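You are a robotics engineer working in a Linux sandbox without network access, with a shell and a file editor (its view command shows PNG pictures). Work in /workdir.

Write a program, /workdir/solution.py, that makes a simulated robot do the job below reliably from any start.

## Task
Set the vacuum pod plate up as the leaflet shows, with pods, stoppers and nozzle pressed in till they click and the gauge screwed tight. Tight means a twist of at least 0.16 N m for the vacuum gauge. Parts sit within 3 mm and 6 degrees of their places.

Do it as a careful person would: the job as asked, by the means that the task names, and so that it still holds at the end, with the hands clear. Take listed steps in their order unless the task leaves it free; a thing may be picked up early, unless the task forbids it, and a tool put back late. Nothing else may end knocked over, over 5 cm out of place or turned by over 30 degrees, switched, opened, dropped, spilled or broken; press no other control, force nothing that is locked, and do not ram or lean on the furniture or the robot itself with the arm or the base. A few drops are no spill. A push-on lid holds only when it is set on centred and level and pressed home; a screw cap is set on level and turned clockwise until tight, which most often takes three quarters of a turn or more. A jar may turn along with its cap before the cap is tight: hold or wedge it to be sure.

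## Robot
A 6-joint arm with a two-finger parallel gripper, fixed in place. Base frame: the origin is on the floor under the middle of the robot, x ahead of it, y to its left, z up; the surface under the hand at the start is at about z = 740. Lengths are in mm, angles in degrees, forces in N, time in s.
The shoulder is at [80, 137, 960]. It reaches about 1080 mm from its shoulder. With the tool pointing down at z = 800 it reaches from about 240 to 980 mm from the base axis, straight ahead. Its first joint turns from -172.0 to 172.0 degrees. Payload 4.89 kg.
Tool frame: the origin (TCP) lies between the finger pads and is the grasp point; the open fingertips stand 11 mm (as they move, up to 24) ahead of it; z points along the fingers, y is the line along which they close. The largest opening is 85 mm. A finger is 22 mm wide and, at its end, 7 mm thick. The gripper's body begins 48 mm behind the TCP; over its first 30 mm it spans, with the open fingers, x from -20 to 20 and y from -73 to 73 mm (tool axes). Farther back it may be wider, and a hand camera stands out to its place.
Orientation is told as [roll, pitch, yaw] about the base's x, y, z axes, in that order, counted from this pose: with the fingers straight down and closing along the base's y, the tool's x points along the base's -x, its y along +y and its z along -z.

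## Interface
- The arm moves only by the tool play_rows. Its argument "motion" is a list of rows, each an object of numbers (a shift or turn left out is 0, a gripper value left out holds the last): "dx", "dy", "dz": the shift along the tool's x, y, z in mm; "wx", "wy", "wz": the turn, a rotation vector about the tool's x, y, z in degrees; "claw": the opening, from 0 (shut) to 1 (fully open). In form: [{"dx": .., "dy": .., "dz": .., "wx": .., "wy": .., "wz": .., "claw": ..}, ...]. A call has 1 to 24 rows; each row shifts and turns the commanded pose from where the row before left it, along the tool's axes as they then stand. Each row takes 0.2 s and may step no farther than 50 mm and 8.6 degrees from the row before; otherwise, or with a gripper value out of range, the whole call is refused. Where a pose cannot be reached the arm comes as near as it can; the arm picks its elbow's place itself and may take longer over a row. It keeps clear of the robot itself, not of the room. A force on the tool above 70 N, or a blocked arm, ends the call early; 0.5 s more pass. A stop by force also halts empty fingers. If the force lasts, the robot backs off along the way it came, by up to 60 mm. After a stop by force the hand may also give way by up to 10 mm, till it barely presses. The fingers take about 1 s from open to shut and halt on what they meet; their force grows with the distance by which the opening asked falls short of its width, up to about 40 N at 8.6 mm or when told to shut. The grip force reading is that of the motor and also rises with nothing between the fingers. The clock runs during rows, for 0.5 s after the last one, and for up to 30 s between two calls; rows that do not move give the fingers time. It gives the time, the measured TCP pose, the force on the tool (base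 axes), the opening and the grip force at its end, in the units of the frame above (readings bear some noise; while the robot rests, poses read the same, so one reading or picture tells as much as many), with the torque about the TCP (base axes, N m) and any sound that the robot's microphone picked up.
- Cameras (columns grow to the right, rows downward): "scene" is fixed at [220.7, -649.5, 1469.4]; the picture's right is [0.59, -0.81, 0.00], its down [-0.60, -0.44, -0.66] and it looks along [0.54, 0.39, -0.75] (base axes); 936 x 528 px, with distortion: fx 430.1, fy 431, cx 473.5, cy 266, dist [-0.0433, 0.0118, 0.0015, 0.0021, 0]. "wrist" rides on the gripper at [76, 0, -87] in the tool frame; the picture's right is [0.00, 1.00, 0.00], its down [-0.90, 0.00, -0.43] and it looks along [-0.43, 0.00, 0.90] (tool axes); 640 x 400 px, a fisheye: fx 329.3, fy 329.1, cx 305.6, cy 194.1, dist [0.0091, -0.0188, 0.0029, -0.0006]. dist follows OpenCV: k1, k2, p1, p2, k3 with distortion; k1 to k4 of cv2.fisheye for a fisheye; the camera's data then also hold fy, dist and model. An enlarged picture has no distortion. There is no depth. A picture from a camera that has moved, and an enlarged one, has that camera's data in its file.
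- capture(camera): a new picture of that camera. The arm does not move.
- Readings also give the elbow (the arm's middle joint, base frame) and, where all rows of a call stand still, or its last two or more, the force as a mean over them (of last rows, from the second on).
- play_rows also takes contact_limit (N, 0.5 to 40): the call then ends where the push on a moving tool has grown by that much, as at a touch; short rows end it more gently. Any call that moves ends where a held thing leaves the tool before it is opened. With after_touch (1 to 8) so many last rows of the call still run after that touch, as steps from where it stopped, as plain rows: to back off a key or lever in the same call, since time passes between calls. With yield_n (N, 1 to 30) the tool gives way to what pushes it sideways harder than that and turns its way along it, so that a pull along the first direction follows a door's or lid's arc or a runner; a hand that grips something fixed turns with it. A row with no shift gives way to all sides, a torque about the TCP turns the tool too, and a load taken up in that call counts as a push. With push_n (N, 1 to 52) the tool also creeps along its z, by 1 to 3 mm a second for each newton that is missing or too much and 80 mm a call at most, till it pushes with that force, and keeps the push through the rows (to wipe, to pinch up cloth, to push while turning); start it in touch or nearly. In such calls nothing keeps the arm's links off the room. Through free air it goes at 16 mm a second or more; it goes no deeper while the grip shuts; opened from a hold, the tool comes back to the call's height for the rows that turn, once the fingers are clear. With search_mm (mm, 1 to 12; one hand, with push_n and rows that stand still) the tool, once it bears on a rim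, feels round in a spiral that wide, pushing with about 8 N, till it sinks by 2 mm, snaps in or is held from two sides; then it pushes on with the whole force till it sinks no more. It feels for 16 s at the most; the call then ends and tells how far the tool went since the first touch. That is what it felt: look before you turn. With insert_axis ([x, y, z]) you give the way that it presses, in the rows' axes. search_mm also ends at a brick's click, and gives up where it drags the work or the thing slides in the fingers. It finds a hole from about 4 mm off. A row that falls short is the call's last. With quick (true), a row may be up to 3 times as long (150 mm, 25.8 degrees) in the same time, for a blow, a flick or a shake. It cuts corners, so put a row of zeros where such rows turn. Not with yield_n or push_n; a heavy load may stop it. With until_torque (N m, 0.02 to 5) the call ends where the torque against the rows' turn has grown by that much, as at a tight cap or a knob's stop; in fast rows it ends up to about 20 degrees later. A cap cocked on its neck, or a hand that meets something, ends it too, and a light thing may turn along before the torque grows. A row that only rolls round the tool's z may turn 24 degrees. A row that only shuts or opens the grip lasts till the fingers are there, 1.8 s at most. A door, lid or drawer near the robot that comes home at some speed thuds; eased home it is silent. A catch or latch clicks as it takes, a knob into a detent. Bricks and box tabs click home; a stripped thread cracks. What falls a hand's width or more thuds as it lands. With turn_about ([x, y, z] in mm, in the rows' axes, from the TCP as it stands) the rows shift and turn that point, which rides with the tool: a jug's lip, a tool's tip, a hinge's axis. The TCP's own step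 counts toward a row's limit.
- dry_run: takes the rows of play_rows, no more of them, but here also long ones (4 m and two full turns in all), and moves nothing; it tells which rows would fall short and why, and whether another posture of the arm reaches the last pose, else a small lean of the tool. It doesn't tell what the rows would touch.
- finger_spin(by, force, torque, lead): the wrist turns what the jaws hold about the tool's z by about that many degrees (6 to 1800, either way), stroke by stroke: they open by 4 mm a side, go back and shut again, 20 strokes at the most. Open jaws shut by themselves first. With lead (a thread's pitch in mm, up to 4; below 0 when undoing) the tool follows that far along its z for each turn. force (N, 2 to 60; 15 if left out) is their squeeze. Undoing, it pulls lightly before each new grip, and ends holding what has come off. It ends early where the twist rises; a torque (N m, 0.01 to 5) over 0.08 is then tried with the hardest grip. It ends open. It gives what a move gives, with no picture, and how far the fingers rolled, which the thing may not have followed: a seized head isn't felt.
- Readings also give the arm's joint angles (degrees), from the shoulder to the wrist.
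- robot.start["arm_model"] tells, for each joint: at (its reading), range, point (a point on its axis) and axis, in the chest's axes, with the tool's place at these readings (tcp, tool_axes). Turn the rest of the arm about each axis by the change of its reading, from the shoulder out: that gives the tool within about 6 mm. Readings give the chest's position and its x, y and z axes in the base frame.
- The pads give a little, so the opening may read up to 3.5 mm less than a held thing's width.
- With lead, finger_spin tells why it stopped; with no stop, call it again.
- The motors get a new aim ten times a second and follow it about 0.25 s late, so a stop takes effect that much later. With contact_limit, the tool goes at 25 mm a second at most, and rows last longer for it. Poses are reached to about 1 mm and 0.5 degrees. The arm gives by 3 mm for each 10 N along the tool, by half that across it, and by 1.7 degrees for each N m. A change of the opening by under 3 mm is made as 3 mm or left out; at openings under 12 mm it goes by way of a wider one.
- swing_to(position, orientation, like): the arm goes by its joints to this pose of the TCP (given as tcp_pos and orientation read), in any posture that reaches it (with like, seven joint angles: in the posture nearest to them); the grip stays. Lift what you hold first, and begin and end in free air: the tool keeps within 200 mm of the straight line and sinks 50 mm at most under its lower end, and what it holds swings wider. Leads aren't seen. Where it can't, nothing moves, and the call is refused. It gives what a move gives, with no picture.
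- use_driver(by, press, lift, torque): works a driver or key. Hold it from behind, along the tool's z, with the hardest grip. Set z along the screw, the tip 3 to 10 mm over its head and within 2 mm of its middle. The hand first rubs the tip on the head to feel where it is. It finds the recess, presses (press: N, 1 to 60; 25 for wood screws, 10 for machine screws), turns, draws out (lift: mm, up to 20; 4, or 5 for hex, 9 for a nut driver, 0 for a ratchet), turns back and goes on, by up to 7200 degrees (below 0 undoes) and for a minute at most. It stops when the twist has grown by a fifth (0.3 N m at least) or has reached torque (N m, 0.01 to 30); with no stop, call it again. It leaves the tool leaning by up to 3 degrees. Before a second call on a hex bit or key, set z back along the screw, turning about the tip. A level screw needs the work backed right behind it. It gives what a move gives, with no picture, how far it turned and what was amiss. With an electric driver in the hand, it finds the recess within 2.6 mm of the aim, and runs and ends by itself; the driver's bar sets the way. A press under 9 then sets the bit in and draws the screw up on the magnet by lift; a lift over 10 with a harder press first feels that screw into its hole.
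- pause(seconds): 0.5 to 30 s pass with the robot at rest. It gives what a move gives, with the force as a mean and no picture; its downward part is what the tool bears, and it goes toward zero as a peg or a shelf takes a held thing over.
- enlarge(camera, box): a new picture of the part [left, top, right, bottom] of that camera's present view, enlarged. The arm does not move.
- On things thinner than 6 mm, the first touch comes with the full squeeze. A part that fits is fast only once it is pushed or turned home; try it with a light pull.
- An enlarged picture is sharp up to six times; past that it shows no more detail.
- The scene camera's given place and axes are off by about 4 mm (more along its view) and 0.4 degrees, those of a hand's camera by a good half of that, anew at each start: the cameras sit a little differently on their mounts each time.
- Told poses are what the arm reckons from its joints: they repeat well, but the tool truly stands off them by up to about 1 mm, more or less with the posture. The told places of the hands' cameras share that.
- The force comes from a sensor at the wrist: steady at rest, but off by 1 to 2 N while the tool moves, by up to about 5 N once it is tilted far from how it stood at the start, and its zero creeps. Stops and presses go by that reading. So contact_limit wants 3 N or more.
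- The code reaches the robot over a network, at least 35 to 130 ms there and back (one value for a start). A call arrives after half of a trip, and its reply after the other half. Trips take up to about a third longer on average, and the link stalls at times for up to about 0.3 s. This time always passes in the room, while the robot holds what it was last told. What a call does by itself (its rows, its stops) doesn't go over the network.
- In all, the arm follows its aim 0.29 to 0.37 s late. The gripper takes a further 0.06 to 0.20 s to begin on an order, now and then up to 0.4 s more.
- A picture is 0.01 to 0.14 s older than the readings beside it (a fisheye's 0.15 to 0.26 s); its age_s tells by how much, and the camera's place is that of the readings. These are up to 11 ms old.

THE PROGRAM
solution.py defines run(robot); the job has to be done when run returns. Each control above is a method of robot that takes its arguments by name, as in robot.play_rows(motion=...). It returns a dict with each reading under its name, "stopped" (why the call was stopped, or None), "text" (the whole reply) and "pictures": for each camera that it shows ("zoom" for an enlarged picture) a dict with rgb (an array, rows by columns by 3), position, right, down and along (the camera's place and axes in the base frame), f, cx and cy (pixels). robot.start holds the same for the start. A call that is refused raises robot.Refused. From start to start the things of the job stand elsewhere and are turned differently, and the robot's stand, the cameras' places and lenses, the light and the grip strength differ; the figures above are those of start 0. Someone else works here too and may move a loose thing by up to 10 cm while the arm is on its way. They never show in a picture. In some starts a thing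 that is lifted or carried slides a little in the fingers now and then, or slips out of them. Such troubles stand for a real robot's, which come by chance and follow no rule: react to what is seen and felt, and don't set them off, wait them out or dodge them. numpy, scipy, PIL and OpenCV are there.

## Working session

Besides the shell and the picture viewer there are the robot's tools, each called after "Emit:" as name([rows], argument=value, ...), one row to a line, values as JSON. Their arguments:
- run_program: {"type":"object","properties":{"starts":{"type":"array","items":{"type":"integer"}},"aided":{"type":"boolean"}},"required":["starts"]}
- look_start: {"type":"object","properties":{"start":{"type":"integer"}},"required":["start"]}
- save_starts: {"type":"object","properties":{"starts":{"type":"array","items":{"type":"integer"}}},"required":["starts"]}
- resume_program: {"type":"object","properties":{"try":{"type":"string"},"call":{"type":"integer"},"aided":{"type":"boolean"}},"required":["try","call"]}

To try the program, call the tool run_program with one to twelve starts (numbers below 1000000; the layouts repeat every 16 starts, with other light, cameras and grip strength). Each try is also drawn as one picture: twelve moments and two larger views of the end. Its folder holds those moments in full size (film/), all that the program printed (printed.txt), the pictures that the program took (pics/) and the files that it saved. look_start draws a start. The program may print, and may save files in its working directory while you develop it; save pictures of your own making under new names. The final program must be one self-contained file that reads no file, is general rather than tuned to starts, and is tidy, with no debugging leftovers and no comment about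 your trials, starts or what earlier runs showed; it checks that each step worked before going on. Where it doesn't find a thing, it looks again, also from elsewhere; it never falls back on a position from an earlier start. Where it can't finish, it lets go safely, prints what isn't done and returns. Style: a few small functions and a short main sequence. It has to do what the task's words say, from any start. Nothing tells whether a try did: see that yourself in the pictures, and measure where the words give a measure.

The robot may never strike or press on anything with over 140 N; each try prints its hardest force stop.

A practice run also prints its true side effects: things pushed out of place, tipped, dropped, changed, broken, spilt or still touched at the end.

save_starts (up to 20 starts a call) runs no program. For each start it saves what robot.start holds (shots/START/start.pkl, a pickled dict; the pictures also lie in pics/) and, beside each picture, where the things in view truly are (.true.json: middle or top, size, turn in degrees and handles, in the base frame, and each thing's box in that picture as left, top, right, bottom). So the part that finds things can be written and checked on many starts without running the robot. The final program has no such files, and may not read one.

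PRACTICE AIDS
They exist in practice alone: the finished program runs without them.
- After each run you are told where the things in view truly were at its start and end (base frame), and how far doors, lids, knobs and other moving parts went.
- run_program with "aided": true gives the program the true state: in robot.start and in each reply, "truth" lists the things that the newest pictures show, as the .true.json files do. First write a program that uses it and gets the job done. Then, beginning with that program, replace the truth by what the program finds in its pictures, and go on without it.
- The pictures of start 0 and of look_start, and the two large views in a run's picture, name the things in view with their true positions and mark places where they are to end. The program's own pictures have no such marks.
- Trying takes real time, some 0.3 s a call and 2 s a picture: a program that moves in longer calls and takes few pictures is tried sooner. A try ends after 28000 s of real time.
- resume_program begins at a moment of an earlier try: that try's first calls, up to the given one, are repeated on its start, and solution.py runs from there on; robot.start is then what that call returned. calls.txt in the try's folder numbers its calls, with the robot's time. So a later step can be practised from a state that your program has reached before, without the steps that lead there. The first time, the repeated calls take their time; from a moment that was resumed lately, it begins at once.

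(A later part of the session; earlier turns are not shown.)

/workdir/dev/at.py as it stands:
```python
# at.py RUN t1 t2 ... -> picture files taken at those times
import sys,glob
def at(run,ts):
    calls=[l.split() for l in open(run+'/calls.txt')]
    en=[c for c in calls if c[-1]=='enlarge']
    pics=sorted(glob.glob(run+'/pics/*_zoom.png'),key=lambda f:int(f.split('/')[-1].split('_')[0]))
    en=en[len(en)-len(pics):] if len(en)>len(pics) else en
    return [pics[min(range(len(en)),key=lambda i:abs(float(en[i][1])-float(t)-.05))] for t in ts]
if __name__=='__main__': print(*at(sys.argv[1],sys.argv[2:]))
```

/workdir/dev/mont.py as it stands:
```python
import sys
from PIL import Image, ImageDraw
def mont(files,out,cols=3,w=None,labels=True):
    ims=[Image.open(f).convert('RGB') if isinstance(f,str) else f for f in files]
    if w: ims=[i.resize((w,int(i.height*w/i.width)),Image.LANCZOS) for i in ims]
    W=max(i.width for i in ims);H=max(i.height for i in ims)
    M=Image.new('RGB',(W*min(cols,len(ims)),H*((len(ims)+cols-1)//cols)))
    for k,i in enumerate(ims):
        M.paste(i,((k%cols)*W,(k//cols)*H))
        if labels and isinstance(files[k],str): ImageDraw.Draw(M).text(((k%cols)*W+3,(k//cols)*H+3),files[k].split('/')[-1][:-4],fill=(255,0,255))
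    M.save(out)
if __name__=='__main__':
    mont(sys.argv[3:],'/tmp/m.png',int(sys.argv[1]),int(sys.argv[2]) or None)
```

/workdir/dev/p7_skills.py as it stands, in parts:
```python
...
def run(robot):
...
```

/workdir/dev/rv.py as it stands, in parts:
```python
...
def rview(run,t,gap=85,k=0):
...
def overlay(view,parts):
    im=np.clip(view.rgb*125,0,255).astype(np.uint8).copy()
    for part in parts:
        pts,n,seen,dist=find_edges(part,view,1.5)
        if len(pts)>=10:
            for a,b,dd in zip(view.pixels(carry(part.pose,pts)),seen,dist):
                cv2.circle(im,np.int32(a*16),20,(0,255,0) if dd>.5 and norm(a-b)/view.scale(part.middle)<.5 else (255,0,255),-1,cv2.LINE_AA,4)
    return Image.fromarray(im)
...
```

Emit:
run_program(starts=[48,49,50,51,52,53,54,55,57])

```text
start 48: the program ran to its end; ended at 1117 s after 564 calls; force stops 0; side effects: none; picture: runs/023_start48/film.png
truly, at the start (base frame, mm): seal ring middle [459.0, -315.0, 752.0], turned 148.0 degrees; seal ring middle [466.0, -186.0, 754.0], turned -166.0 degrees; seal ring middle [555.0, -462.0, 753.0], turned -159.0 degrees; seal ring middle [577.0, -338.0, 754.0], turned 86.0 degrees; stop pin middle [565.0, 300.0, 788.0], turned -90.0 degrees; stop pin middle [565.0, 240.0, 788.0], turned -90.0 degrees; stop pin middle [565.0, 180.0, 788.0], turned -90.0 degrees; vacuum pod middle [472.0, 285.0, 777.0], turned 27.0 degrees; vacuum pod middle [647.0, 427.0, 768.0], turned 27.0 degrees; vacuum pod middle [433.0, -56.0, 764.0], turned -101.0 degrees; vacuum pod middle [796.0, 253.0, 764.0], turned 82.0 degrees; port stopper middle [671.0, -405.0, 761.0], turned 103.0 degrees; port stopper middle [456.0, -413.0, 755.0], turned 177.0 degrees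; hose nozzle middle [642.0, -404.0, 761.0], turned 153.0 degrees; vacuum gauge middle [676.0, -350.0, 765.0], turned 178.0 degrees; pod plate middle [620.0, -60.0, 770.0], turned -90.0 degrees
truly, at the end (base frame, mm): seal ring middle [560.0, 35.0, 819.0], turned -158.0 degrees; seal ring middle [644.0, 35.0, 819.0], turned -150.0 degrees; seal ring middle [560.0, -45.0, 819.0], turned -123.0 degrees; seal ring middle [645.0, -45.0, 819.0], turned 78.0 degrees; stop pin middle [602.0, 83.0, 799.0], turned -163.0 degrees; stop pin middle [710.0, -45.0, 799.0], turned -94.0 degrees; stop pin middle [710.0, 35.0, 799.0], turned -80.0 degrees; vacuum pod middle [645.0, 35.0, 793.0], turned -3.0 degrees; vacuum pod middle [560.0, -45.0, 793.0], turned 23.0 degrees; vacuum pod middle [645.0, -45.0, 793.0], turned -12.0 degrees; vacuum pod middle [560.0, 35.0, 793.0], turned -43.0 degrees; port stopper middle [560.0, -125.0, 779.0], turned 100.0 degrees; port stopper middle [645.0, -125.0, 779.0], turned -143.0 degrees; hose nozzle middle [680.0, -188.0, 791.0], turned -143.0 degrees; vacuum gauge middle [558.0, -188.0, 798.0], turned 176.0 degrees; pod plate middle [620.0, -60.0, 770.0], turned -90.0 degrees
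All parts are fitted and checked.

start 49: the program ran to its end; ended at 969 s after 495 calls; force stops 0; side effects: none; picture: runs/023_start49/film.png
truly, at the start (base frame, mm): seal ring middle [494.0, -286.0, 754.0], turned -141.0 degrees; seal ring middle [505.0, -385.0, 754.0], turned -90.0 degrees; seal ring middle [590.0, -300.0, 754.0], turned -90.0 degrees; seal ring middle [658.0, -455.0, 754.0], turned -33.0 degrees; stop pin middle [565.0, 300.0, 788.0], turned -90.0 degrees; stop pin middle [565.0, 240.0, 788.0], turned -90.0 degrees; stop pin middle [565.0, 180.0, 788.0], turned -90.0 degrees; vacuum pod middle [508.0, 170.0, 777.0], turned -159.0 degrees; vacuum pod middle [725.0, 290.0, 781.0], turned -90.0 degrees; vacuum pod middle [493.0, 271.0, 777.0], turned -157.0 degrees; vacuum pod middle [725.0, 200.0, 781.0], turned -90.0 degrees; port stopper middle [564.0, -423.0, 764.0], turned 111.0 degrees; port stopper middle [649.0, -285.0, 764.0], turned -85.0 degrees; hose nozzle middle [766.0, -565.0, 752.0], turned -80.0 degrees; vacuum gauge middle [469.0, -453.0, 765.0], turned 7.0 degrees; pod plate middle [620.0, -60.0, 770.0], turned -90.0 degrees
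truly, at the end (base frame, mm): seal ring middle [645.0, -46.0, 819.0], turned -114.0 degrees; seal ring middle [560.0, 35.0, 819.0], turned -50.0 degrees; seal ring middle [645.0, 34.0, 819.0], turned -62.0 degrees; seal ring middle [561.0, -45.0, 819.0], turned -49.0 degrees; stop pin middle [602.0, 83.0, 799.0], turned -59.0 degrees; stop pin middle [710.0, -45.0, 799.0], turned -117.0 degrees; stop pin middle [710.0, 35.0, 799.0], turned -160.0 degrees; vacuum pod middle [645.0, -45.0, 793.0], turned -169.0 degrees; vacuum pod middle [560.0, -45.0, 793.0], turned -110.0 degrees; vacuum pod middle [560.0, 35.0, 793.0], turned 173.0 degrees; vacuum pod middle [645.0, 35.0, 793.0], turned -110.0 degrees; port stopper middle [645.0, -125.0, 779.0], turned 140.0 degrees; port stopper middle [560.0, -125.0, 779.0], turned -135.0 degrees; hose nozzle middle [680.0, -189.0, 791.0], turned -2.0 degrees; vacuum gauge middle [558.0, -188.0, 798.0], turned 33.0 degrees; pod plate middle [620.0, -60.0, 770.0], turned -90.0 degrees
stopper at (65, 25): the fingers did not get hold of the stopper
All parts are fitted and checked.

start 50: the program ran to its end; ended at 1086 s after 544 calls; force stops 0; side effects: none; picture: runs/023_start50/film.png
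truly, at the start (base frame, mm): seal ring middle [455.0, -165.0, 751.0], turned 179.0 degrees; seal ring middle [507.0, -267.0, 754.0], turned -96.0 degrees; seal ring middle [457.0, -409.0, 751.0], turned -91.0 degrees; seal ring middle [585.0, -349.0, 754.0], turned -105.0 degrees; stop pin middle [565.0, 350.0, 788.0], turned -90.0 degrees; stop pin middle [565.0, 290.0, 788.0], turned -90.0 degrees; stop pin middle [565.0, 230.0, 788.0], turned -90.0 degrees; vacuum pod middle [494.0, 304.0, 777.0], turned 164.0 degrees; vacuum pod middle [499.0, 384.0, 777.0], turned -119.0 degrees; vacuum pod middle [470.0, 203.0, 777.0], turned 95.0 degrees; vacuum pod middle [725.0, 250.0, 781.0], turned -90.0 degrees; port stopper middle [811.0, -296.0, 755.0], turned -34.0 degrees; port stopper middle [673.0, -299.0, 764.0], turned -166.0 degrees; hose nozzle middle [601.0, -241.0, 761.0], turned 105.0 degrees; vacuum gauge middle [667.0, -353.0, 765.0], turned 88.0 degrees; cracked rubber mount middle [408.0, -655.0, 768.0], turned -90.0 degrees
truly, at the end (base frame, mm): seal ring middle [645.0, 85.0, 819.0], turned -131.0 degrees; seal ring middle [560.0, 85.0, 819.0], turned -55.0 degrees; seal ring middle [559.0, 6.0, 819.0], turned -42.0 degrees; seal ring middle [645.0, 5.0, 819.0], turned -81.0 degrees; stop pin middle [602.0, 134.0, 799.0], turned -117.0 degrees; stop pin middle [710.0, 6.0, 799.0], turned -124.0 degrees; stop pin middle [710.0, 86.0, 799.0], turned -160.0 degrees; vacuum pod middle [560.0, 85.0, 793.0], turned 169.0 degrees; vacuum pod middle [560.0, 5.0, 793.0], turned -146.0 degrees; vacuum pod middle [645.0, 5.0, 793.0], turned 78.0 degrees; vacuum pod middle [645.0, 85.0, 793.0], turned -98.0 degrees; port stopper middle [560.0, -75.0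, 779.0], turned 0.0 degrees; port stopper middle [645.0, -75.0, 779.0], turned -147.0 degrees; hose nozzle middle [680.0, -138.0, 791.0], turned 87.0 degrees; vacuum gauge middle [558.0, -138.0, 798.0], turned 66.0 degrees; pod plate middle [620.0, -10.0, 770.0], turned -90.0 degrees
nozzle at (128, 60): the nozzle could not be lifted (stopped in row 3: the held thing left the tool; the commanded pose is now the measured one)
All parts are fitted and checked.

start 51: the program ran to its end; ended at 919 s after 489 calls; force stops 0; side effects: none; picture: runs/023_start51/film.png
truly, at the start (base frame, mm): seal ring middle [559.0, -365.0, 752.0], turned 105.0 degrees; seal ring middle [558.0, -469.0, 752.0], turned -13.0 degrees; seal ring middle [667.0, -399.0, 754.0], turned 89.0 degrees; seal ring middle [637.0, -566.0, 752.0], turned 57.0 degrees; stop pin middle [665.0, 200.0, 788.0], turned -90.0 degrees; stop pin middle [665.0, 140.0, 788.0], turned -90.0 degrees; stop pin middle [665.0, 80.0, 788.0], turned -90.0 degrees; vacuum pod middle [837.0, 272.0, 764.0], turned 2.0 degrees; vacuum pod middle [556.0, 114.0, 768.0], turned 59.0 degrees; vacuum pod middle [590.0, 235.0, 777.0], turned -23.0 degrees; vacuum pod middle [825.0, 100.0, 781.0], turned -90.0 degrees; port stopper middle [825.0, -400.0, 768.0], turned -90.0 degrees; port stopper middle [620.0, -497.0, 764.0], turned 146.0 degrees; hose nozzle middle [784.0, -424.0, 761.0], turned -89.0 degrees; vacuum gauge middle [698.0, -485.0, 765.0], turned -26.0 degrees
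truly, at the end (base frame, mm): seal ring middle [746.0, -145.0, 819.0], turned 136.0 degrees; seal ring middle [660.0, -65.0, 819.0], turned 40.0 degrees; seal ring middle [745.0, -65.0, 819.0], turned 119.0 degrees; seal ring middle [660.0, -145.0, 819.0], turned 86.0 degrees; stop pin middle [702.0, -17.0, 799.0], turned -133.0 degrees; stop pin middle [810.0, -145.0, 799.0], turned -116.0 degrees; stop pin middle [810.0, -65.0, 799.0], turned -59.0 degrees; vacuum pod middle [660.0, -145.0, 793.0], turned -78.0 degrees; vacuum pod middle [745.0, -145.0, 793.0], turned 39.0 degrees; vacuum pod middle [660.0, -65.0, 793.0], turned -86.0 degrees; vacuum pod middle [745.0, -65.0, 793.0], turned -100.0 degrees; port stopper middle [745.0, -225.0, 779.0], turned -78.0 degrees; port stopper middle [660.0, -225.0, 779.0], turned 163.0 degrees; hose nozzle middle [781.0, -289.0, 792.0], turned 158.0 degrees; vacuum gauge middle [658.0, -288.0, 798.0], turned -51.0 degrees; pod plate middle [720.0, -160.0, 770.0], turned -90.0 degrees
All parts are fitted and checked.

start 52: the program ran to its end; ended at 1081 s after 556 calls; force stops 0; side effects: none; picture: runs/023_start52/film.png
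truly, at the start (base frame, mm): seal ring middle [505.0, -300.0, 754.0], turned -90.0 degrees; seal ring middle [505.0, -385.0, 754.0], turned -90.0 degrees; seal ring middle [603.0, -298.0, 754.0], turned 134.0 degrees; seal ring middle [550.0, -466.0, 752.0], turned -106.0 degrees; stop pin middle [565.0, 300.0, 788.0], turned -90.0 degrees; stop pin middle [565.0, 240.0, 788.0], turned -90.0 degrees; stop pin middle [565.0, 180.0, 788.0], turned -90.0 degrees; vacuum pod middle [640.0, 290.0, 781.0], turned -90.0 degrees; vacuum pod middle [485.0, 302.0, 777.0], turned 82.0 degrees; vacuum pod middle [640.0, 200.0, 781.0], turned -90.0 degrees; vacuum pod middle [798.0, 252.0, 764.0], turned -75.0 degrees; port stopper middle [845.0, -394.0, 753.0], turned 92.0 degrees; port stopper middle [752.0, -252.0, 764.0], turned 85.0 degrees; hose nozzle middle [683.0, -328.0, 761.0], turned -98.0 degrees; vacuum gauge middle [666.0, -406.0, 765.0], turned -148.0 degrees; cracked rubber mount middle [408.0, -705.0, 768.0], turned -90.0 degrees
truly, at the end (base frame, mm): seal ring middle [645.0, -44.0, 819.0], turned -87.0 degrees; seal ring middle [560.0, 36.0, 819.0], turned -52.0 degrees; seal ring middle [645.0, 35.0, 819.0], turned 166.0 degrees; seal ring middle [560.0, -45.0, 819.0], turned -64.0 degrees; stop pin middle [602.0, 83.0, 799.0], turned -161.0 degrees; stop pin middle [710.0, -44.0, 799.0], turned -91.0 degrees; stop pin middle [710.0, 35.0, 799.0], turned -59.0 degrees; vacuum pod middle [645.0, -45.0, 793.0], turned -120.0 degrees; vacuum pod middle [560.0, 35.0, 793.0], turned 62.0 degrees; vacuum pod middle [645.0, 35.0, 793.0], turned -109.0 degrees; vacuum pod middle [560.0, -45.0, 793.0], turned -122.0 degrees; port stopper middle [560.0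, -125.0, 779.0], turned -157.0 degrees; port stopper middle [645.0, -125.0, 779.0], turned 92.0 degrees; hose nozzle middle [680.0, -188.0, 791.0], turned 109.0 degrees; vacuum gauge middle [558.0, -188.0, 798.0], turned -171.0 degrees; pod plate middle [620.0, -60.0, 770.0], turned -90.0 degrees
pod at (-15, -60): the pod could not be lifted (stopped in row 4: the held thing left the tool; the commanded pose is now the measured one)
pod at (-15, -60): the pod could not be lifted (stopped in row 4: the held thing left the tool; the commanded pose is now the measured one)
All parts are fitted and checked.

start 53: the program ran to its end; ended at 949 s after 514 calls; force stops 0; side effects: none; picture: runs/023_start53/film.png
truly, at the start (base frame, mm): seal ring middle [855.0, 54.0, 752.0], turned 86.0 degrees; seal ring middle [771.0, 85.0, 754.0], turned -45.0 degrees; seal ring middle [940.0, 150.0, 754.0], turned -69.0 degrees; seal ring middle [831.0, 145.0, 754.0], turned -45.0 degrees; stop pin middle [329.0, 612.0, 788.0], turned -45.0 degrees; stop pin middle [371.0, 569.0, 788.0], turned -45.0 degrees; stop pin middle [414.0, 527.0, 788.0], turned -45.0 degrees; vacuum pod middle [276.0, 736.0, 768.0], turned 145.0 degrees; vacuum pod middle [441.0, 816.0, 764.0], turned -2.0 degrees; vacuum pod middle [385.0, 454.0, 777.0], turned -109.0 degrees; vacuum pod middle [240.0, 593.0, 768.0], turned 45.0 degrees; port stopper middle [591.0, 187.0, 752.0], turned -77.0 degrees; port stopper middle [803.0, 204.0, 764.0], turned -148.0 degrees; hose nozzle middle [699.0, 163.0, 761.0], turned 137.0 degrees; vacuum gauge middle [861.0, 234.0, 765.0], turned -131.0 degrees
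truly, at the end (base frame, mm): seal ring middle [569.0, 364.0, 819.0], turned 116.0 degrees; seal ring middle [629.0, 425.0, 819.0], turned -10.0 degrees; seal ring middle [513.0, 421.0, 819.0], turned -39.0 degrees; seal ring middle [573.0, 481.0, 819.0], turned -15.0 degrees; stop pin middle [509.0, 484.0, 799.0], turned -12.0 degrees; stop pin middle [675.0, 470.0, 799.0], turned -74.0 degrees; stop pin middle [619.0, 527.0, 799.0], turned -20.0 degrees; vacuum pod middle [569.0, 364.0, 793.0], turned -50.0 degrees; vacuum pod middle [513.0, 421.0, 793.0], turned -12.0 degrees; vacuum pod middle [573.0, 481.0, 793.0], turned -119.0 degrees; vacuum pod middle [629.0, 424.0, 793.0], turned 15.0 degrees; port stopper middle [626.0, 308.0, 779.0], turned -67.0 degrees; port stopper middle [686.0, 367.0, 779.0], turned -130.0 degrees; hose nozzle middle [755.0, 348.0, 791.0], turned -26.0 degrees; vacuum gauge middle [669.0, 261.0, 798.0], turned -137.0 degrees; pod plate middle [622.0, 396.0, 770.0], turned -45.0 degrees
All parts are fitted and checked.

start 54: the program ran to its end; ended at 2201 s after 886 calls; force stops 0; side effects: none; picture: runs/023_start54/film.png
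truly, at the start (base frame, mm): seal ring middle [576.0, -286.0, 754.0], turned 150.0 degrees; seal ring middle [564.0, -408.0, 751.0], turned -73.0 degrees; seal ring middle [690.0, -250.0, 754.0], turned -90.0 degrees; seal ring middle [676.0, -379.0, 754.0], turned 21.0 degrees; stop pin middle [665.0, 350.0, 788.0], turned -90.0 degrees; stop pin middle [665.0, 290.0, 788.0], turned -90.0 degrees; stop pin middle [665.0, 230.0, 788.0], turned -90.0 degrees; vacuum pod middle [588.0, 332.0, 777.0], turned 69.0 degrees; vacuum pod middle [743.0, 474.0, 768.0], turned 151.0 degrees; vacuum pod middle [740.0, 250.0, 781.0], turned -90.0 degrees; vacuum pod middle [577.0, 248.0, 777.0], turned -8.0 degrees; port stopper middle [750.0, -367.0, 764.0], turned 125.0 degrees; port stopper middle [830.0, -493.0, 752.0], turned 3.0 degrees; hose nozzle middle [949.0, -259.0, 752.0], turned -3.0 degrees; vacuum gauge middle [760.0, -295.0, 765.0], turned -90.0 degrees; cracked rubber mount middle [508.0, -655.0, 768.0], turned -90.0 degrees
truly, at the end (base frame, mm): seal ring middle [745.0, 6.0, 819.0], turned 159.0 degrees; vacuum pod middle [745.0, 5.0, 793.0], turned -35.0 degrees; port stopper middle [745.0, -75.0, 779.0], turned 147.0 degrees; port stopper middle [660.0, -75.0, 779.0], turned -11.0 degrees; hose nozzle middle [949.0, -259.0, 752.0], turned -3.0 degrees; vacuum gauge middle [658.0, -138.0, 798.0], turned -69.0 degrees; cracked rubber mount middle [508.0, -655.0, 768.0], turned -90.0 degrees; cracked rubber mount middle [553.0, -655.0, 768.0], turned -90.0 degrees; cracked rubber mount middle [598.0, -655.0, 768.0], turned -90.0 degrees; cracked rubber mount middle [643.0, -655.0, 768.0], turned -90.0 degrees; new rubber mount middle [508.0, -695.0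, 768.0], turned -90.0 degrees; new rubber mount middle [553.0, -695.0, 768.0], turned -90.0 degrees; spares block middle [575.0, -675.0, 748.0], turned -90.0 degrees; new rubber mount middle [598.0, -695.0, 768.0], turned -90.0 degrees; new rubber mount middle [643.0, -695.0, 768.0], turned -90.0 degrees
gauge at (128, -62): the arm stopped on its way (stopped in row 7: the held thing left the tool; the commanded pose is now the measured one)
pod at (-15, -60): the arm stopped on its way (stopped in row 6: the held thing left the tool; the commanded pose is now the measured one)
pod at (-15, -60): the arm stopped on its way (stopped in row 7: the held thing left the tool; the commanded pose is now the measured one)
ring at (-95, -60): the ring is not to be seen in the fingers
ring at (-95, -60): the fingers did not get hold of the ring
ring at (-95, -60): the fingers did not get hold of the ring
ring at (-15, -60): no ring is to be found
ring at (-15, -60): no ring is to be found
ring at (-15, -60): no ring is to be found
ring at (-15, -60): no ring is to be found
ring at (-15, -60): no ring is to be found
TIME UP

start 55: the program ran to its end; ended at 838 s after 441 calls; force stops 0; side effects: none; picture: runs/023_start55/film.png
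truly, at the start (base frame, mm): seal ring middle [487.0, -188.0, 754.0], turned 102.0 degrees; seal ring middle [481.0, -337.0, 754.0], turned 38.0 degrees; seal ring middle [652.0, -197.0, 754.0], turned 118.0 degrees; seal ring middle [646.0, -294.0, 754.0], turned -66.0 degrees; stop pin middle [565.0, 400.0, 788.0], turned -90.0 degrees; stop pin middle [565.0, 340.0, 788.0], turned -90.0 degrees; stop pin middle [565.0, 280.0, 788.0], turned -90.0 degrees; vacuum pod middle [640.0, 390.0, 781.0], turned -90.0 degrees; vacuum pod middle [725.0, 390.0, 781.0], turned -90.0 degrees; vacuum pod middle [456.0, 332.0, 768.0], turned -105.0 degrees; vacuum pod middle [725.0, 300.0, 781.0], turned -90.0 degrees; port stopper middle [521.0, -269.0, 764.0], turned 123.0 degrees; port stopper middle [763.0, -350.0, 764.0], turned -9.0 degrees; hose nozzle middle [750.0, -153.0, 761.0], turned -60.0 degrees; vacuum gauge middle [561.0, -356.0, 765.0], turned -14.0 degrees; pod parts board middle [615.0, 40.0, 753.0], turned -90.0 degrees
truly, at the end (base frame, mm): seal ring middle [645.0, 54.0, 819.0], turned 140.0 degrees; seal ring middle [560.0, 55.0, 819.0], turned 83.0 degrees; seal ring middle [645.0, 135.0, 819.0], turned 146.0 degrees; seal ring middle [560.0, 135.0, 819.0], turned -28.0 degrees; stop pin middle [602.0, 183.0, 799.0], turned -77.0 degrees; stop pin middle [710.0, 55.0, 799.0], turned -90.0 degrees; stop pin middle [710.0, 135.0, 799.0], turned -79.0 degrees; vacuum pod middle [645.0, 55.0, 793.0], turned -119.0 degrees; vacuum pod middle [560.0, 55.0, 793.0], turned -110.0 degrees; vacuum pod middle [560.0, 135.0, 793.0], turned -105.0 degrees; vacuum pod middle [645.0, 135.0, 793.0], turned -100.0 degrees; port stopper middle [645.0, -25.0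, 779.0], turned 155.0 degrees; port stopper middle [560.0, -25.0, 779.0], turned 36.0 degrees; hose nozzle middle [681.0, -88.0, 791.0], turned 84.0 degrees; vacuum gauge middle [558.0, -88.0, 798.0], turned 9.0 degrees; pod plate middle [620.0, 40.0, 770.0], turned -90.0 degrees
All parts are fitted and checked.

start 57: the program ran to its end; ended at 1169 s after 622 calls; force stops 0; side effects: none; picture: runs/023_start57/film.png
truly, at the start (base frame, mm): seal ring middle [546.0, -312.0, 754.0], turned -11.0 degrees; seal ring middle [497.0, -395.0, 754.0], turned -163.0 degrees; seal ring middle [463.0, -19.0, 754.0], turned 163.0 degrees; seal ring middle [621.0, -390.0, 754.0], turned -26.0 degrees; stop pin middle [565.0, 300.0, 788.0], turned -90.0 degrees; stop pin middle [565.0, 240.0, 788.0], turned -90.0 degrees; stop pin middle [565.0, 180.0, 788.0], turned -90.0 degrees; vacuum pod middle [640.0, 290.0, 781.0], turned -90.0 degrees; vacuum pod middle [744.0, 435.0, 768.0], turned 48.0 degrees; vacuum pod middle [640.0, 200.0, 781.0], turned -90.0 degrees; vacuum pod middle [514.0, 268.0, 777.0], turned -10.0 degrees; port stopper middle [647.0, -459.0, 764.0], turned 120.0 degrees; port stopper middle [605.0, -284.0, 764.0], turned -4.0 degrees; hose nozzle middle [841.0, -323.0, 752.0], turned 7.0 degrees; vacuum gauge middle [432.0, -159.0, 763.0], turned 91.0 degrees; pod plate middle [620.0, -60.0, 770.0], turned -90.0 degrees
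truly, at the end (base frame, mm): seal ring middle [645.0, -45.0, 819.0], turned 17.0 degrees; seal ring middle [560.0, -45.0, 819.0], turned -107.0 degrees; seal ring middle [645.0, 35.0, 819.0], turned -152.0 degrees; seal ring middle [560.0, 35.0, 819.0], turned 6.0 degrees; stop pin middle [602.0, 83.0, 799.0], turned -110.0 degrees; stop pin middle [710.0, -45.0, 799.0], turned -125.0 degrees; stop pin middle [710.0, 35.0, 799.0], turned -150.0 degrees; vacuum pod middle [645.0, -45.0, 793.0], turned -123.0 degrees; vacuum pod middle [560.0, -45.0, 793.0], turned 37.0 degrees; vacuum pod middle [645.0, 35.0, 793.0], turned -110.0 degrees; vacuum pod middle [560.0, 35.0, 793.0], turned -35.0 degrees; port stopper middle [560.0, -125.0, 779.0], turned 138.0 degrees; port stopper middle [645.0, -125.0, 779.0], turned 34.0 degrees; hose nozzle middle [680.0, -188.0, 791.0], turned -118.0 degrees; vacuum gauge middle [558.0, -188.0, 798.0], turned 173.0 degrees; pod plate middle [620.0, -60.0, 770.0], turned -90.0 degrees
stopper at (65, 25): the fingers did not get hold of the stopper
ring at (-15, -60): the ring could not be lifted (stopped in row 4: the held thing left the tool; the commanded pose is now the measured one)
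All parts are fitted and checked.
```

```bash
cd /workdir/runs/023_start54; grep -n "" log.txt | sed -n '/STEP ring (-95, -60) 0/,/STEP ring (-15, -60) 1/p' | cut -c1-260 | head -120; ls k*| tail -22
```

```text
191: 820.0 STEP ring (-95, -60) 0
192: 820.0   call 399
193: 823.2 observed ring(369,-44,-23 t2 a-0 m0.81 v2)
194: 827.4 observed ring(399,-156,-27 t13 a-49 m0.72 v2) ring(370,-44,-24 t1 a-0 m0.87 v2)
195: 831.0 pick ring(370,-44,-24 t1 a-0 m0.87 v2) slant 0 12 cost 8.8 tool [ 0.    0.01 -1.  ] y [-0.   -1.   -0.01]
196: 831.9   check 0.93 [-0.29 -0.06  0.  ] 1.9 0.95
197: 837.6   grip -0.5 12.0 40.8 [0.6, 0.2, 0.0]
198: 843.5   holes [ 0.08 -0.06  0.  ] [ 0.2 -0. ]w0.53 [ 0.1 -0.1]w5.00
199: 843.5   in hand 0.88 1 edge 0.89 0.89 [-1.32  0.29 -0.02] [-0.96 -1.35 -0.  ] gap 12.0
200: 848.8   lowered 41.1 [-0.21  0.27  4.95] [0.3, -0.1, -0.8] stopped in row 6: the force on the tool 
201: 851.6   holes [ 0.27 -0.03  0.  ] [0.3 0.1]w0.53 [ 0.3 -0. ]w5.00
202: 851.6   in hand 0.14 10 edge 0.0 0.24 [ 2.12 -0.43  0.99] [2.18 3.04 0.  ] gap 0.0
203: 851.6 SETBACK Setback('the ring is not to be seen in the fingers')
204: 851.6 STEP ring (-95, -60) 1
205: 861.9 observed pin(-300,-55,11 t0 a-0 m0.89 v2) pin(-360,-55,11 t0 a-0 m0.91 v2) pin(-239,-55,11 t1 a-0 m0.89 v2)
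206: 871.5 observed
207: 876.7 observed
208: 882.5 observed pin(-360,-55,10 t0 a-0 m0.88 v2) pin(-300,-55,11 t0 a-0 m0.88 v2) pin(-240,-55,12 t1 a-0 m0.85 v2)
209: 891.8 observed pin(-300,-55,11 t1 a-0 m0.89 v2) pin(-240,-55,11 t1 a-0 m0.85 v2) pin(-360,-55,11 t1 a-0 m0.89 v2) ring(-43,-52,18 t28 a-8 m0.60 v1)
210: 899.2 observed
211: 899.2 leaning? ring(-31,-39,-1 t59 a-83 m0.53 v2)
212: 907.5 observed
213: 914.0 observed pin(-300,-55,11 t0 a0 m0.83 v2)
214: 920.8 observed pin(-360,-55,11 t1 a0 m0.86 v2) pin(-240,-55,11 t1 a-0 m0.86 v2) pin(-300,-55,11 t0 a-0 m0.89 v2)
215: 928.6 observed pin(-360,-55,11 t0 a-0 m0.87 v2) pin(-240,-55,11 t1 a-0 m0.87 v2) pin(-300,-55,11 t0 a-0 m0.85 v2)
216: 937.1 observed ring(399,-156,-27 t13 a-50 m0.69 v2)
217: 942.5 observed nozzle(249,229,-26 t92 a174 m0.82 v2) ring(399,-156,-28 t14 a-47 m0.71 v2)
218: 948.0 observed pin(256,226,-10 t4 a0 m0.63 v2)
219: 952.0 observed
220: 954.6 observed nozzle(249,229,-26 t92 a175 m0.78 v2) ring(398,-156,-27 t13 a-50 m0.71 v2)
221: 959.3 observed ring(398,-156,-27 t14 a-49 m0.72 v2)
222: 963.0 observed pin(-239,-54,12 t4 a0 m0.83 v2) pin(-299,-54,9 t1 a0 m0.63 v2) pin(-493,-88,-29 t79 a-164 m0.78 v1)
223: 974.1 observed pin(-239,-54,12 t3 a0 m0.72 v2) pin(-360,-55,8 t2 a0 m0.71 v2)
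224: 982.1 observed pin(-300,-54,11 t0 a-0 m0.86 v2) pin(-360,-55,10 t0 a-0 m0.86 v2) pin(-239,-54,10 t2 a-0 m0.90 v2)
225: 992.3 observed pin(-360,-55,11 t0 a0 m0.88 v2) pin(-299,-55,10 t0 a0 m0.83 v2) pin(-240,-55,12 t2 a-0 m0.90 v2)
226: 999.8 observed pin(-240,-55,13 t4 a0 m0.87 v2) pin(-360,-55,9 t2 a0 m0.78 v2) pin(-300,-55,11 t0 a0 m0.82 v2)
227:1010.5 observed
228:1016.2 observed
229:1021.2 observed pin(-300,-55,11 t0 a0 m0.84 v2) pin(-240,-55,11 t0 a-0 m0.86 v2) pin(-361,-55,9 t3 a0 m0.79 v2)
230:1029.1 observed pin(-359,-54,9 t1 a0 m0.80 v2) pin(-299,-55,11 t0 a0 m0.83 v2) pin(-239,-55,11 t0 a-0 m0.85 v2)
231:1039.1 observed ring(399,-155,-27 t14 a-49 m0.74 v2)
232:1043.6 observed nozzle(249,229,-25 t91 a174 m0.62 v2) ring(399,-156,-27 t14 a-48 m0.72 v2)
233:1049.0 observed nozzle(249,229,-26 t91 a174 m0.78 v2)
234:1056.0 observed nozzle(249,229,-26 t91 a174 m0.76 v2)
235:1059.6 observed ring(398,-156,-27 t14 a-49 m0.66 v2)
236:1064.0 observed ring(399,-156,-27 t14 a-52 m0.72 v2)
237:1064.0   call 487
238:1068.2 observed pin(-239,-55,11 t0 a0 m0.85 v2)
239:1076.9 observed ring(398,-156,-27 t15 a-51 m0.73 v2)
240:1079.9 observed
241:1083.5 pick ring(398,-156,-27 t14 a-53 m0.74 v2) slant 0 12 cost 12.2 tool [-0.14  0.19 -0.97] y [-0.8 -0.6  0. ]
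242:1084.5   check 0.84 [ 0.1   0.2  -0.66] 1.0 0.95
243:1090.0   grip -0.1 0.0 32.5 [-0.7, -0.4, 4.2]
244:1092.9 SETBACK Setback('the fingers did not get hold of the ring')
245:1092.9 STEP ring (-95, -60) 2
246:1092.9   call 501
247:1096.5 observed pin(-239,-55,11 t0 a-0 m0.84 v2) pin(-299,-55,11 t0 a-0 m0.81 v2)
248:1104.8 observed ring(395,-157,-27 t16 a-53 m0.80 v1)
249:1107.8 observed ring(395,-157,-27 t14 a-55 m0.75 v2)
250:1111.9 pick ring(395,-157,-27 t14 a-55 m0.75 v2) slant 0 12 cost 12.5 tool [-0.14  0.2  -0.97] y [-0.82 -0.57  0.  ]
251:1112.8   check 0.83 [-0.05  0.32 -0.46] 1.5 0.95
252:1118.4   grip 0.2 0.0 32.2 [-0.5, -2.0, 2.5]
253:1121.3 SETBACK Setback('the fingers did not get hold of the ring')
254:1121.3 STEP ring (-95, -60) 3
255:1121.3   call 515
256:1124.9 observed pin(-239,-55,11 t0 a-0 m0.86 v2) pin(-299,-55,11 t1 a-0 m0.78 v2)
257:1133.5 observed ring(395,-156,-27 t17 a-55 m0.81 v1)
258:1136.5 observed
259:1140.2 pick ring(395,-156,-26 t15 a-52 m0.72 v2) slant 0 12 cost 12.9 tool [-0.16  0.2  -0.97] y [-0.54 -0.84 -0.09]
260:1141.1   check 0.84 [-0.13  0.3  -0.43] 0.5 0.97
261:1146.8   grip -0.3 12.0 40.6 [-0.1, -0.8, 1.6]
262:1152.9   holes [-0.09 -0.2   0.  ] [-0.  -0.1]w0.53 [-0.1 -0.2]w5.00
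263:1152.9   in hand 0.89 1 edge 0.9 0.9 [-0.21  0.01  0.18] [ 0.42 -0.26  0.  ] gap 12.0
264:1158.1   lowered 36.3 [-0.02  0.05  0.35] [-0.9, 0.4, 5.6] None
265:1165.6   checked ring 0.72 [0.85 0.24 0.37] 1.2
266:1165.6 STEP ring (-15, -60) 0
267:1165.6   call 540
268:1167.8 observed pin(-360,-55,9 t2 a0 m0.81 v2) pin(-300,-55,11 t0 a-0 m0.79 v2) pin(-240,-55,11 t0 a0 m0.86 v2)
269:1176.4 observed pin(-300,-55,11 t0 a-0 m0.80 v2) pin(-240,-55,11 t0 a0 m0.87 v2) pin(-360,-55,11 t1 a-0 m0.90 v2)
270:1183.0 observed pin(-240,-55,11 t0 a0 m0.82 v2)
271:1189.5 observed pin(-300,-55,11 t1 a0 m0.79 v2)
272:1196.0 observed pin(-361,-54,11 t2 a-0 m0.87 v2) pin(-240,-55,11 t0 a-0 m0.86 v2) pin(-299,-55,11 t1 a0 m0.79 v2)
273:1203.0 observed pin(-360,-55,11 t0 a0 m0.85 v2) pin(-300,-55,11 t0 a-0 m0.80 v2) pin(-240,-55,11 t0 a-0 m0.85 v2)
274:1211.2 observed
275:1219.1 observed
276:1224.7 observed nozzle(249,229,-25 t92 a174 m0.78 v2)
277:1230.1 observed pin(255,226,-16 t4 a0 m0.66 v2)
278:1233.8 observed
279:1237.7 observed nozzle(249,229,-26 t91 a175 m0.78 v2)
280:1241.3 observed
281:1243.7 observed
282:1247.6 observed
283:1253.0 observed nozzle(249,229,-26 t91 a175 m0.78 v2)
284:1260.8 observed nozzle(249,229,-26 t91 a175 m0.76 v2)
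285:1269.5 observed nozzle(249,229,-26 t91 a174 m0.77 v2)
286:1272.9 observed
287:1277.2 observed
288:1280.4 observed
289:1287.5 observed pin(-240,-55,11 t1 a-0 m0.77 v2) pin(-299,-55,11 t0 a-0 m0.64 v2) pin(-359,-54,9 t0 a0 m0.68 v2)
290:1298.0 observed pin(-300,-55,11 t0 a0 m0.82 v2) pin(-360,-55,11 t0 a0 m0.80 v2) pin(-239,-55,11 t1 a-0 m0.85 v2)
291:1309.7 observed pin(-240,-54,11 t0 a0 m0.80 v2)
292:1317.5 observed
293:1322.8 observed pin(-359,-55,11 t0 a-0 m0.80 v2) pin(-239,-55,11 t0 a-0 m0.87 v2) pin(-300,-55,11 t0 a-0 m0.82 v2)
294:1331.5 observed pin(-299,-55,11 t0 a0 m0.80 v2) pin(-359,-55,11 t1 a0 m0.79 v2) pin(-239,-55,11 t0 a-0 m0.87 v2)
295:1339.8 observed pin(-360,-55,11 t1 a0 m0.79 v2) pin(-300,-55,11 t0 a0 m0.81 v2) pin(-238,-21,-6 t94 a-93 m0.90 v1)
296:1350.5 observed pin(-300,-54,11 t1 a-0 m0.90 v2) pin(-360,-55,11 t0 a-0 m0.88 v2) pin(-240,-54,11 t1 a-0 m0.89 v2)
297:1354.2 observed pin(-300,-55,11 t1 a-0 m0.90 v2) pin(-240,-55,11 t1 a-0 m0.87 v2) pin(-360,-55,11 t1 a-0 m0.86 v2)
298:1354.2 SETBACK Setback('no ring is to be found')
299:1354.2 STEP ring (-15, -60) 1
k029_held_637.jpg
k030_pick_681.jpg
k031_held_690.jpg
k032_held_693.jpg
k033_pick_711.jpg
k034_held_722.jpg
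k035_check_739.jpg
k036_pick_753.jpg
k037_held_764.jpg
k038_held_772.jpg
k039_check_784.jpg
k040_pick_796.jpg
k041_held_807.jpg
k042_check_820.jpg
k043_pick_831.jpg
k044_held_843.jpg
k045_held_851.jpg
k046_pick_1084.jpg
k047_pick_1112.jpg
k048_pick_1141.jpg
k049_held_1152.jpg
k050_check_1165.jpg
```

```bash
cd /workdir/runs; for d in 023_*; do echo $d; awk '/STEP/{r=($3=="ring")} r&&/holes|lowered|checked|SETBACK/' $d/log.txt | cut -c1-130 | sed 's/stopped in row.*//' | awk '{printf "%s |", $0} /checked|SETBACK/{print ""}' | sed 's/  */ /g' | cut -c1-260 | grep -v "no ring is"; done
```

```text
023_start48
 780.6 holes [0.1 0.48 0. ] [0.1 0.5]w0.52 [0.1 0.5]w5.00 | 786.3 lowered 36.7 [-0.08 -0.11 0.71] [-0.3, -0.6, 0.7] | 793.8 checked ring 0.74 [ 0.28 -1.11 -0.38] 0.5 |
 820.3 holes [ 0.21 -0.18 0. ] [ 0.1 -0.3]w0.19 [ 0.2 -0.3]w0.52 [ 0.2 -0.2]w5.00 | 825.6 lowered 37.1 [ 0.11 -0.13 0.99] [-0.8, -0.9, 3.6] None | 833.2 checked ring 0.8 [-0.31 -0.18 -0.15] 1.2 |
 857.8 holes [ 0.04 -0.46 0. ] [ 0. -0.5]w5.00 | 863.6 lowered 37.0 [-0.37 0.09 1.11] [-0.4, -0.5, 0.5] | 870.9 checked ring 0.75 [0.1 0.31 0.05] 1.5 |
 897.2 holes [0.09 0.22 0. ] [0.1 0.2]w5.00 | 903.2 lowered 37.4 [ 0.28 -0.46 1.39] [-0.1, -0.8, 1.3] | 910.8 checked ring 0.78 [ 0.15 -0.1 -0.1 ] 1.6 |
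023_start49
 612.4 holes [ 0.31 -0.04 0. ] [ 0.5 -0.2]w0.52 [ 0.5 -0.3]w0.19 [ 0.4 -0.3]w0.52 [0.3 0. ]w5.00 | 617.6 lowered 37.2 [0.2 0.33 1.14] [0.3, 0.1, 0.8] | 625.2 checked ring 0.76 [0.2 0.2 0.05] 2.0 |
 650.7 holes [-0.12 0.01 -0. ] [-0.1 -0.2]w0.03 [-0.2 -0. ]w0.19 [ 0. -0.1]w0.52 [-0.2 -0.1]w0.06 [-0.1 0. ]w5.00 | 656.0 lowered 37.4 [ 0.7 -0.26 1.37] [0.3, 0.5, 0.4] | 663.5 checked ring 0.81 [0.42 0.14 0.37] 2.0 |
 685.9 holes [0.12 0.07 0. ] [0. 0.1]w0.53 [0.1 0.1]w5.00 | 691.3 lowered 37.1 [-0.13 0.29 1.24] [0.1, 0.6, 0.2] | 699.0 checked ring 0.7 [-0.87 -0.28 0.49] 1.6 |
 722.8 holes [ 0.06 -0.24 0. ] [ 0.1 -0.2]w5.00 | 728.2 lowered 36.5 [0.27 0.03 0.44] [-0.6, 0.9, 6.0] None | 736.0 checked ring 0.77 [0.04 0.43 0.59] 2.4 |
023_start50
 630.9 holes [-0.01 0.82 0. ] [0.1 0.5]w0.52 [-0.1 0.4]w0.19 [-0.1 1. ]w0.52 [-0. 0.9]w5.00 | 636.0 lowered 35.5 [-0.21 0.1 -0.49] [0.5, -0.5, 2.7] None | 643.4 checked ring 0.74 [ 0.47 -0.8 0.89] 1.5 |
 669.2 holes [-0.01 -0.05 0. ] [ 0.2 -0.4]w0.52 [0.2 0.3]w0.06 [-0. -0.]w5.00 | 674.5 lowered 35.7 [ 0.09 0.17 -0.35] [-0.2, 0.8, 3.1] None | 681.8 checked ring 0.76 [ 0.2 -0.86 0.46] 1.1 |
 706.6 holes [ 0.14 -0.29 0. ] [ 0.1 -0.3]w5.00 | 712.1 lowered 35.7 [-0.19 0.09 -0.35] [1.1, 0.5, 0.8] | 719.6 checked ring 0.68 [ 0.13 -0.83 0.83] 2.5 |
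 742.5 holes [-0.08 -0.27 0. ] [ 0.6 -0.9]w0.01 [-0.1 -0.3]w5.00 | 747.8 lowered 35.9 [-0.51 0.04 -0.11] [1.6, 0.3, 0.6] | 754.9 checked ring 0.72 [-0.41 -0.52 0.22] 1.0 |
023_start51
 560.7 holes [-0.48 -0.29 0. ] [-0.4 -0.4]w0.52 [-0.3 -0.5]w0.19 [-0.6 -0.4]w0.52 [-0.5 -0.3]w5.00 | 565.5 lowered 37.5 [0.28 0.06 1.45] [-0.2, 0.3, 2.2] | 572.1 checked ring 0.78 [ 0.1 -0.03 0.79] 1.1 |
 595.5 holes [ 0.23 -0.3 0. ] [ 0.2 -0.2]w0.19 [ 0.4 -0.3]w0.52 [ 0.2 -0.3]w5.00 | 600.5 lowered 38.0 [ 0.04 -0. 1.97] [0.0, 0.3, 1.5] | 607.0 checked ring 0.74 [-0.13 0.4 0.67] 1.4 |
 628.1 holes [-0.01 0.41 0. ] [-0. 0.3]w0.53 [-0. 0.4]w5.00 | 632.6 lowered 39.8 [-0.25 0.12 3.85] [0.1, 0.1, 1.1] | 639.4 checked ring 0.77 [-0.71 -0.11 0.18] 0.9 |
 662.4 holes [-0.76 -0.02 0. ] [-0.5 -0. ]w0.06 [-0.8 -0. ]w5.00 | 667.3 lowered 38.8 [-0.12 -0.18 2.78] [0.5, 0.3, 1.5] | 674.0 checked ring 0.77 [-0.06 -0.41 0.15] 1.5 |
023_start52
 736.4 holes [0.29 0.61 0. ] [0.4 0.5]w0.52 [0.4 0.5]w0.52 [0.3 0.6]w5.00 | 741.4 lowered 36.4 [-0.16 0.67 0.46] [-2.2, 0.2, 5.5] None | 748.9 checked ring 0.79 [-0.18 0.22 0.43] 1.3 |
 772.4 holes [ 0.2 -0.41 0. ] [ 0.3 -0.3]w0.19 [ 0.3 -0.5]w0.52 [ 0.2 -0.4]w5.00 | 777.5 lowered 36.3 [-0.24 0.21 0.32] [-1.6, -0.8, 0.8] | 784.6 checked ring 0.78 [-0.65 -0.22 0.28] 1.4 |
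 807.1 holes [-0.62 0.25 0. ] [-0.5 0.1]w0.53 [-0.6 0.3]w5.00 | 812.0 lowered 36.2 [-0.22 0.06 0.16] [-1.2, -0.7, 0.9] | 818.9 checked ring 0.72 [-0.46 -0.02 0.21] 1.3 |
 840.8 holes [0.22 0.04 0. ] [0.2 0. ]w5.00 | 845.6 lowered 40.5 [-0.05 0.14 4.41] [-1.1, -1.5, 1.9] | 852.5 checked ring 0.77 [-0.35 -0.26 0.55] 1.4 |
023_start53
 640.6 holes [ 0.21 -0.03 0. ] [ 0.3 -0.2]w0.52 [ 0.2 -0.3]w0.19 [ 0.1 -0.1]w0.52 [ 0.2 -0. ]w5.00 | 645.9 lowered 37.2 [0.53 0.41 1.19] [-0.1, 0.2, 0.2] | 652.3 checked ring 0.75 [-0.56 -0.44 0.97] 0.7 |
 676.8 holes [-0.31 0.23 0. ] [0.1 0.3]w0.19 [ 0. -0.]w0.52 [-0.4 0.3]w5.00 | 681.8 lowered 37.7 [ 0.16 -0.31 1.65] [0.4, 0.0, 1.1] | 688.6 checked ring 0.76 [-0.62 -0.01 0.38] 0.9 |
 710.1 holes [-0.17 0.08 0. ] [ 0. -0.]w0.53 [-0.2 0.1]w5.00 | 714.9 lowered 39.1 [0.39 0.1 3.07] [0.4, 0.1, 0.7] | 721.5 checked ring 0.73 [0.21 0.3 0.67] 1.6 |
 743.3 holes [-0.28 -0.2 0. ] [-0.5 0.1]w0.06 [-0.3 -0.2]w5.00 | 748.3 lowered 39.0 [0.01 0.3 3.06] [-0.5, -0.3, 0.7] | 755.0 checked ring 0.77 [ 0.02 -0.48 0.47] 0.6 |
023_start54
 764.4 holes [-0.05 0.48 -0. ] [-0. 0.4]w0.52 [0.2 0.4]w0.19 [-0.1 0.5]w5.00 | 769.6 lowered 41.7 [ 0.14 -0.06 5.66] [0.8, 0.3, 0.2] | 772.1 holes [ 0.07 -0.49 0. ] [ 0.1 -0.5]w0.52 [ 0.3 -0.5]w0.19 [ 0.1 -0.5]w5.00 | 777.6 lowered 37.4 [-0.05 -0.24 1.27] [0.0
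 807.6 holes [-0.21 0.08 0. ] [-0.1 0.1]w0.19 [-0.2 0.1]w0.52 [-0.2 0.1]w5.00 | 813.0 lowered 37.2 [-0.12 0.07 1.18] [0.3, 0.1, 0.2] | 820.0 checked ring 0.8 [-0.02 0.5 0.24] 1.1 |
 843.5 holes [ 0.08 -0.06 0. ] [ 0.2 -0. ]w0.53 [ 0.1 -0.1]w5.00 | 848.8 lowered 41.1 [-0.21 0.27 4.95] [0.3, -0.1, -0.8] | 851.6 holes [ 0.27 -0.03 0. ] [0.3 0.1]w0.53 [ 0.3 -0. ]w5.00 | 851.6 SETBACK Setback('the ring is not to be seen in the fingers') |
1092.9 SETBACK Setback('the fingers did not get hold of the ring') |
1121.3 SETBACK Setback('the fingers did not get hold of the ring') |
1152.9 holes [-0.09 -0.2 0. ] [-0. -0.1]w0.53 [-0.1 -0.2]w5.00 |1158.1 lowered 36.3 [-0.02 0.05 0.35] [-0.9, 0.4, 5.6] None |1165.6 checked ring 0.72 [0.85 0.24 0.37] 1.2 |
023_start55
 502.3 holes [0.17 0.17 0. ] [-0.2 -0.3]w0.00 [0.2 0.2]w5.00 | 507.5 lowered 37.0 [-0.05 -0.31 1.01] [0.1, 0.3, 0.2] | 514.3 checked ring 0.77 [-0.67 -0.45 0.28] 1.4 |
 536.9 holes [-0.39 -0.46 0. ] [-0.3 -0.7]w0.19 [-0.4 -0.5]w5.00 | 541.6 lowered 36.7 [-0.22 0.55 0.59] [-0.3, -0.1, 2.9] None | 548.9 checked ring 0.75 [0.57 0.3 0.29] 1.1 |
 569.8 holes [0.05 0.32 0. ] [0.1 0.1]w0.53 [0.1 0.3]w5.00 | 575.0 lowered 37.0 [-0.02 0.13 1.01] [0.7, 0.0, 0.4] | 581.8 checked ring 0.72 [-0.29 -0.28 0.39] 1.1 |
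 603.3 holes [-0.05 0.05 0. ] [-0. 0.1]w5.00 | 608.5 lowered 37.9 [0.17 0.02 1.96] [1.3, 0.0, 0.8] | 615.5 checked ring 0.75 [-0.39 -0.41 -0.17] 0.8 |
023_start57
 774.0 holes [ 0.11 -0.01 0. ] [0.3 0. ]w0.52 [ 0.4 -0.2]w0.19 [ 0.1 -0. ]w0.52 [ 0.1 -0. ]w5.00 | 779.0 lowered 39.3 [0.28 0.28 3.37] [1.4, 0.0, 2.1] | 786.3 checked ring 0.73 [-0.07 -0.16 1.09] 1.5 |
 810.7 holes [-0.01 -0.08 0. ] [ 0.2 -0.1]w0.52 [0.1 0.1]w0.06 [-0. -0.1]w5.00 | 816.0 lowered 39.2 [ 0.16 -0.49 3.25] [1.3, 0.6, 2.4] | 823.5 checked ring 0.8 [ 0.13 -0.04 0.66] 1.3 |
 845.8 holes [ 0.06 -0.18 0. ] [ 0.1 -0.2]w5.00 | 851.3 lowered 36.7 [-0.23 0.26 0.72] [0.9, 0.1, 0.8] | 858.7 checked ring 0.73 [0.17 0.13 1.2 ] 1.1 |
 876.6 SETBACK Setback('the ring could not be lifted ( |
 921.4 holes [-0.1 0.26 0. ] [-0.1 0.3]w5.00 | 926.5 lowered 38.0 [ 0.5 -0.18 1.92] [1.2, 0.7, 1.3] | 933.8 checked ring 0.8 [ 0.24 -0.11 0.83] 1.3 |
```

```bash
cd /workdir/dev; python3 - <<'E'
from rv import *
R='023_start54'
fs=[]
import at
for i,t in enumerate((851.6,861.9,871.5,876.7,882.5,891.8,899.2,1167.8)):
    v=rview(R,t); overlay(v,[]).save('/tmp/a%d.png'%i); fs.append('/tmp/a%d.png'%i)
import subprocess
subprocess.run(['python3','mont.py','4','480','/workdir/runs/%s/k044_held_843.jpg'%R,'/workdir/runs/%s/k045_held_851.jpg'%R]+fs[1:7])
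E
```

```text
(no output)
```

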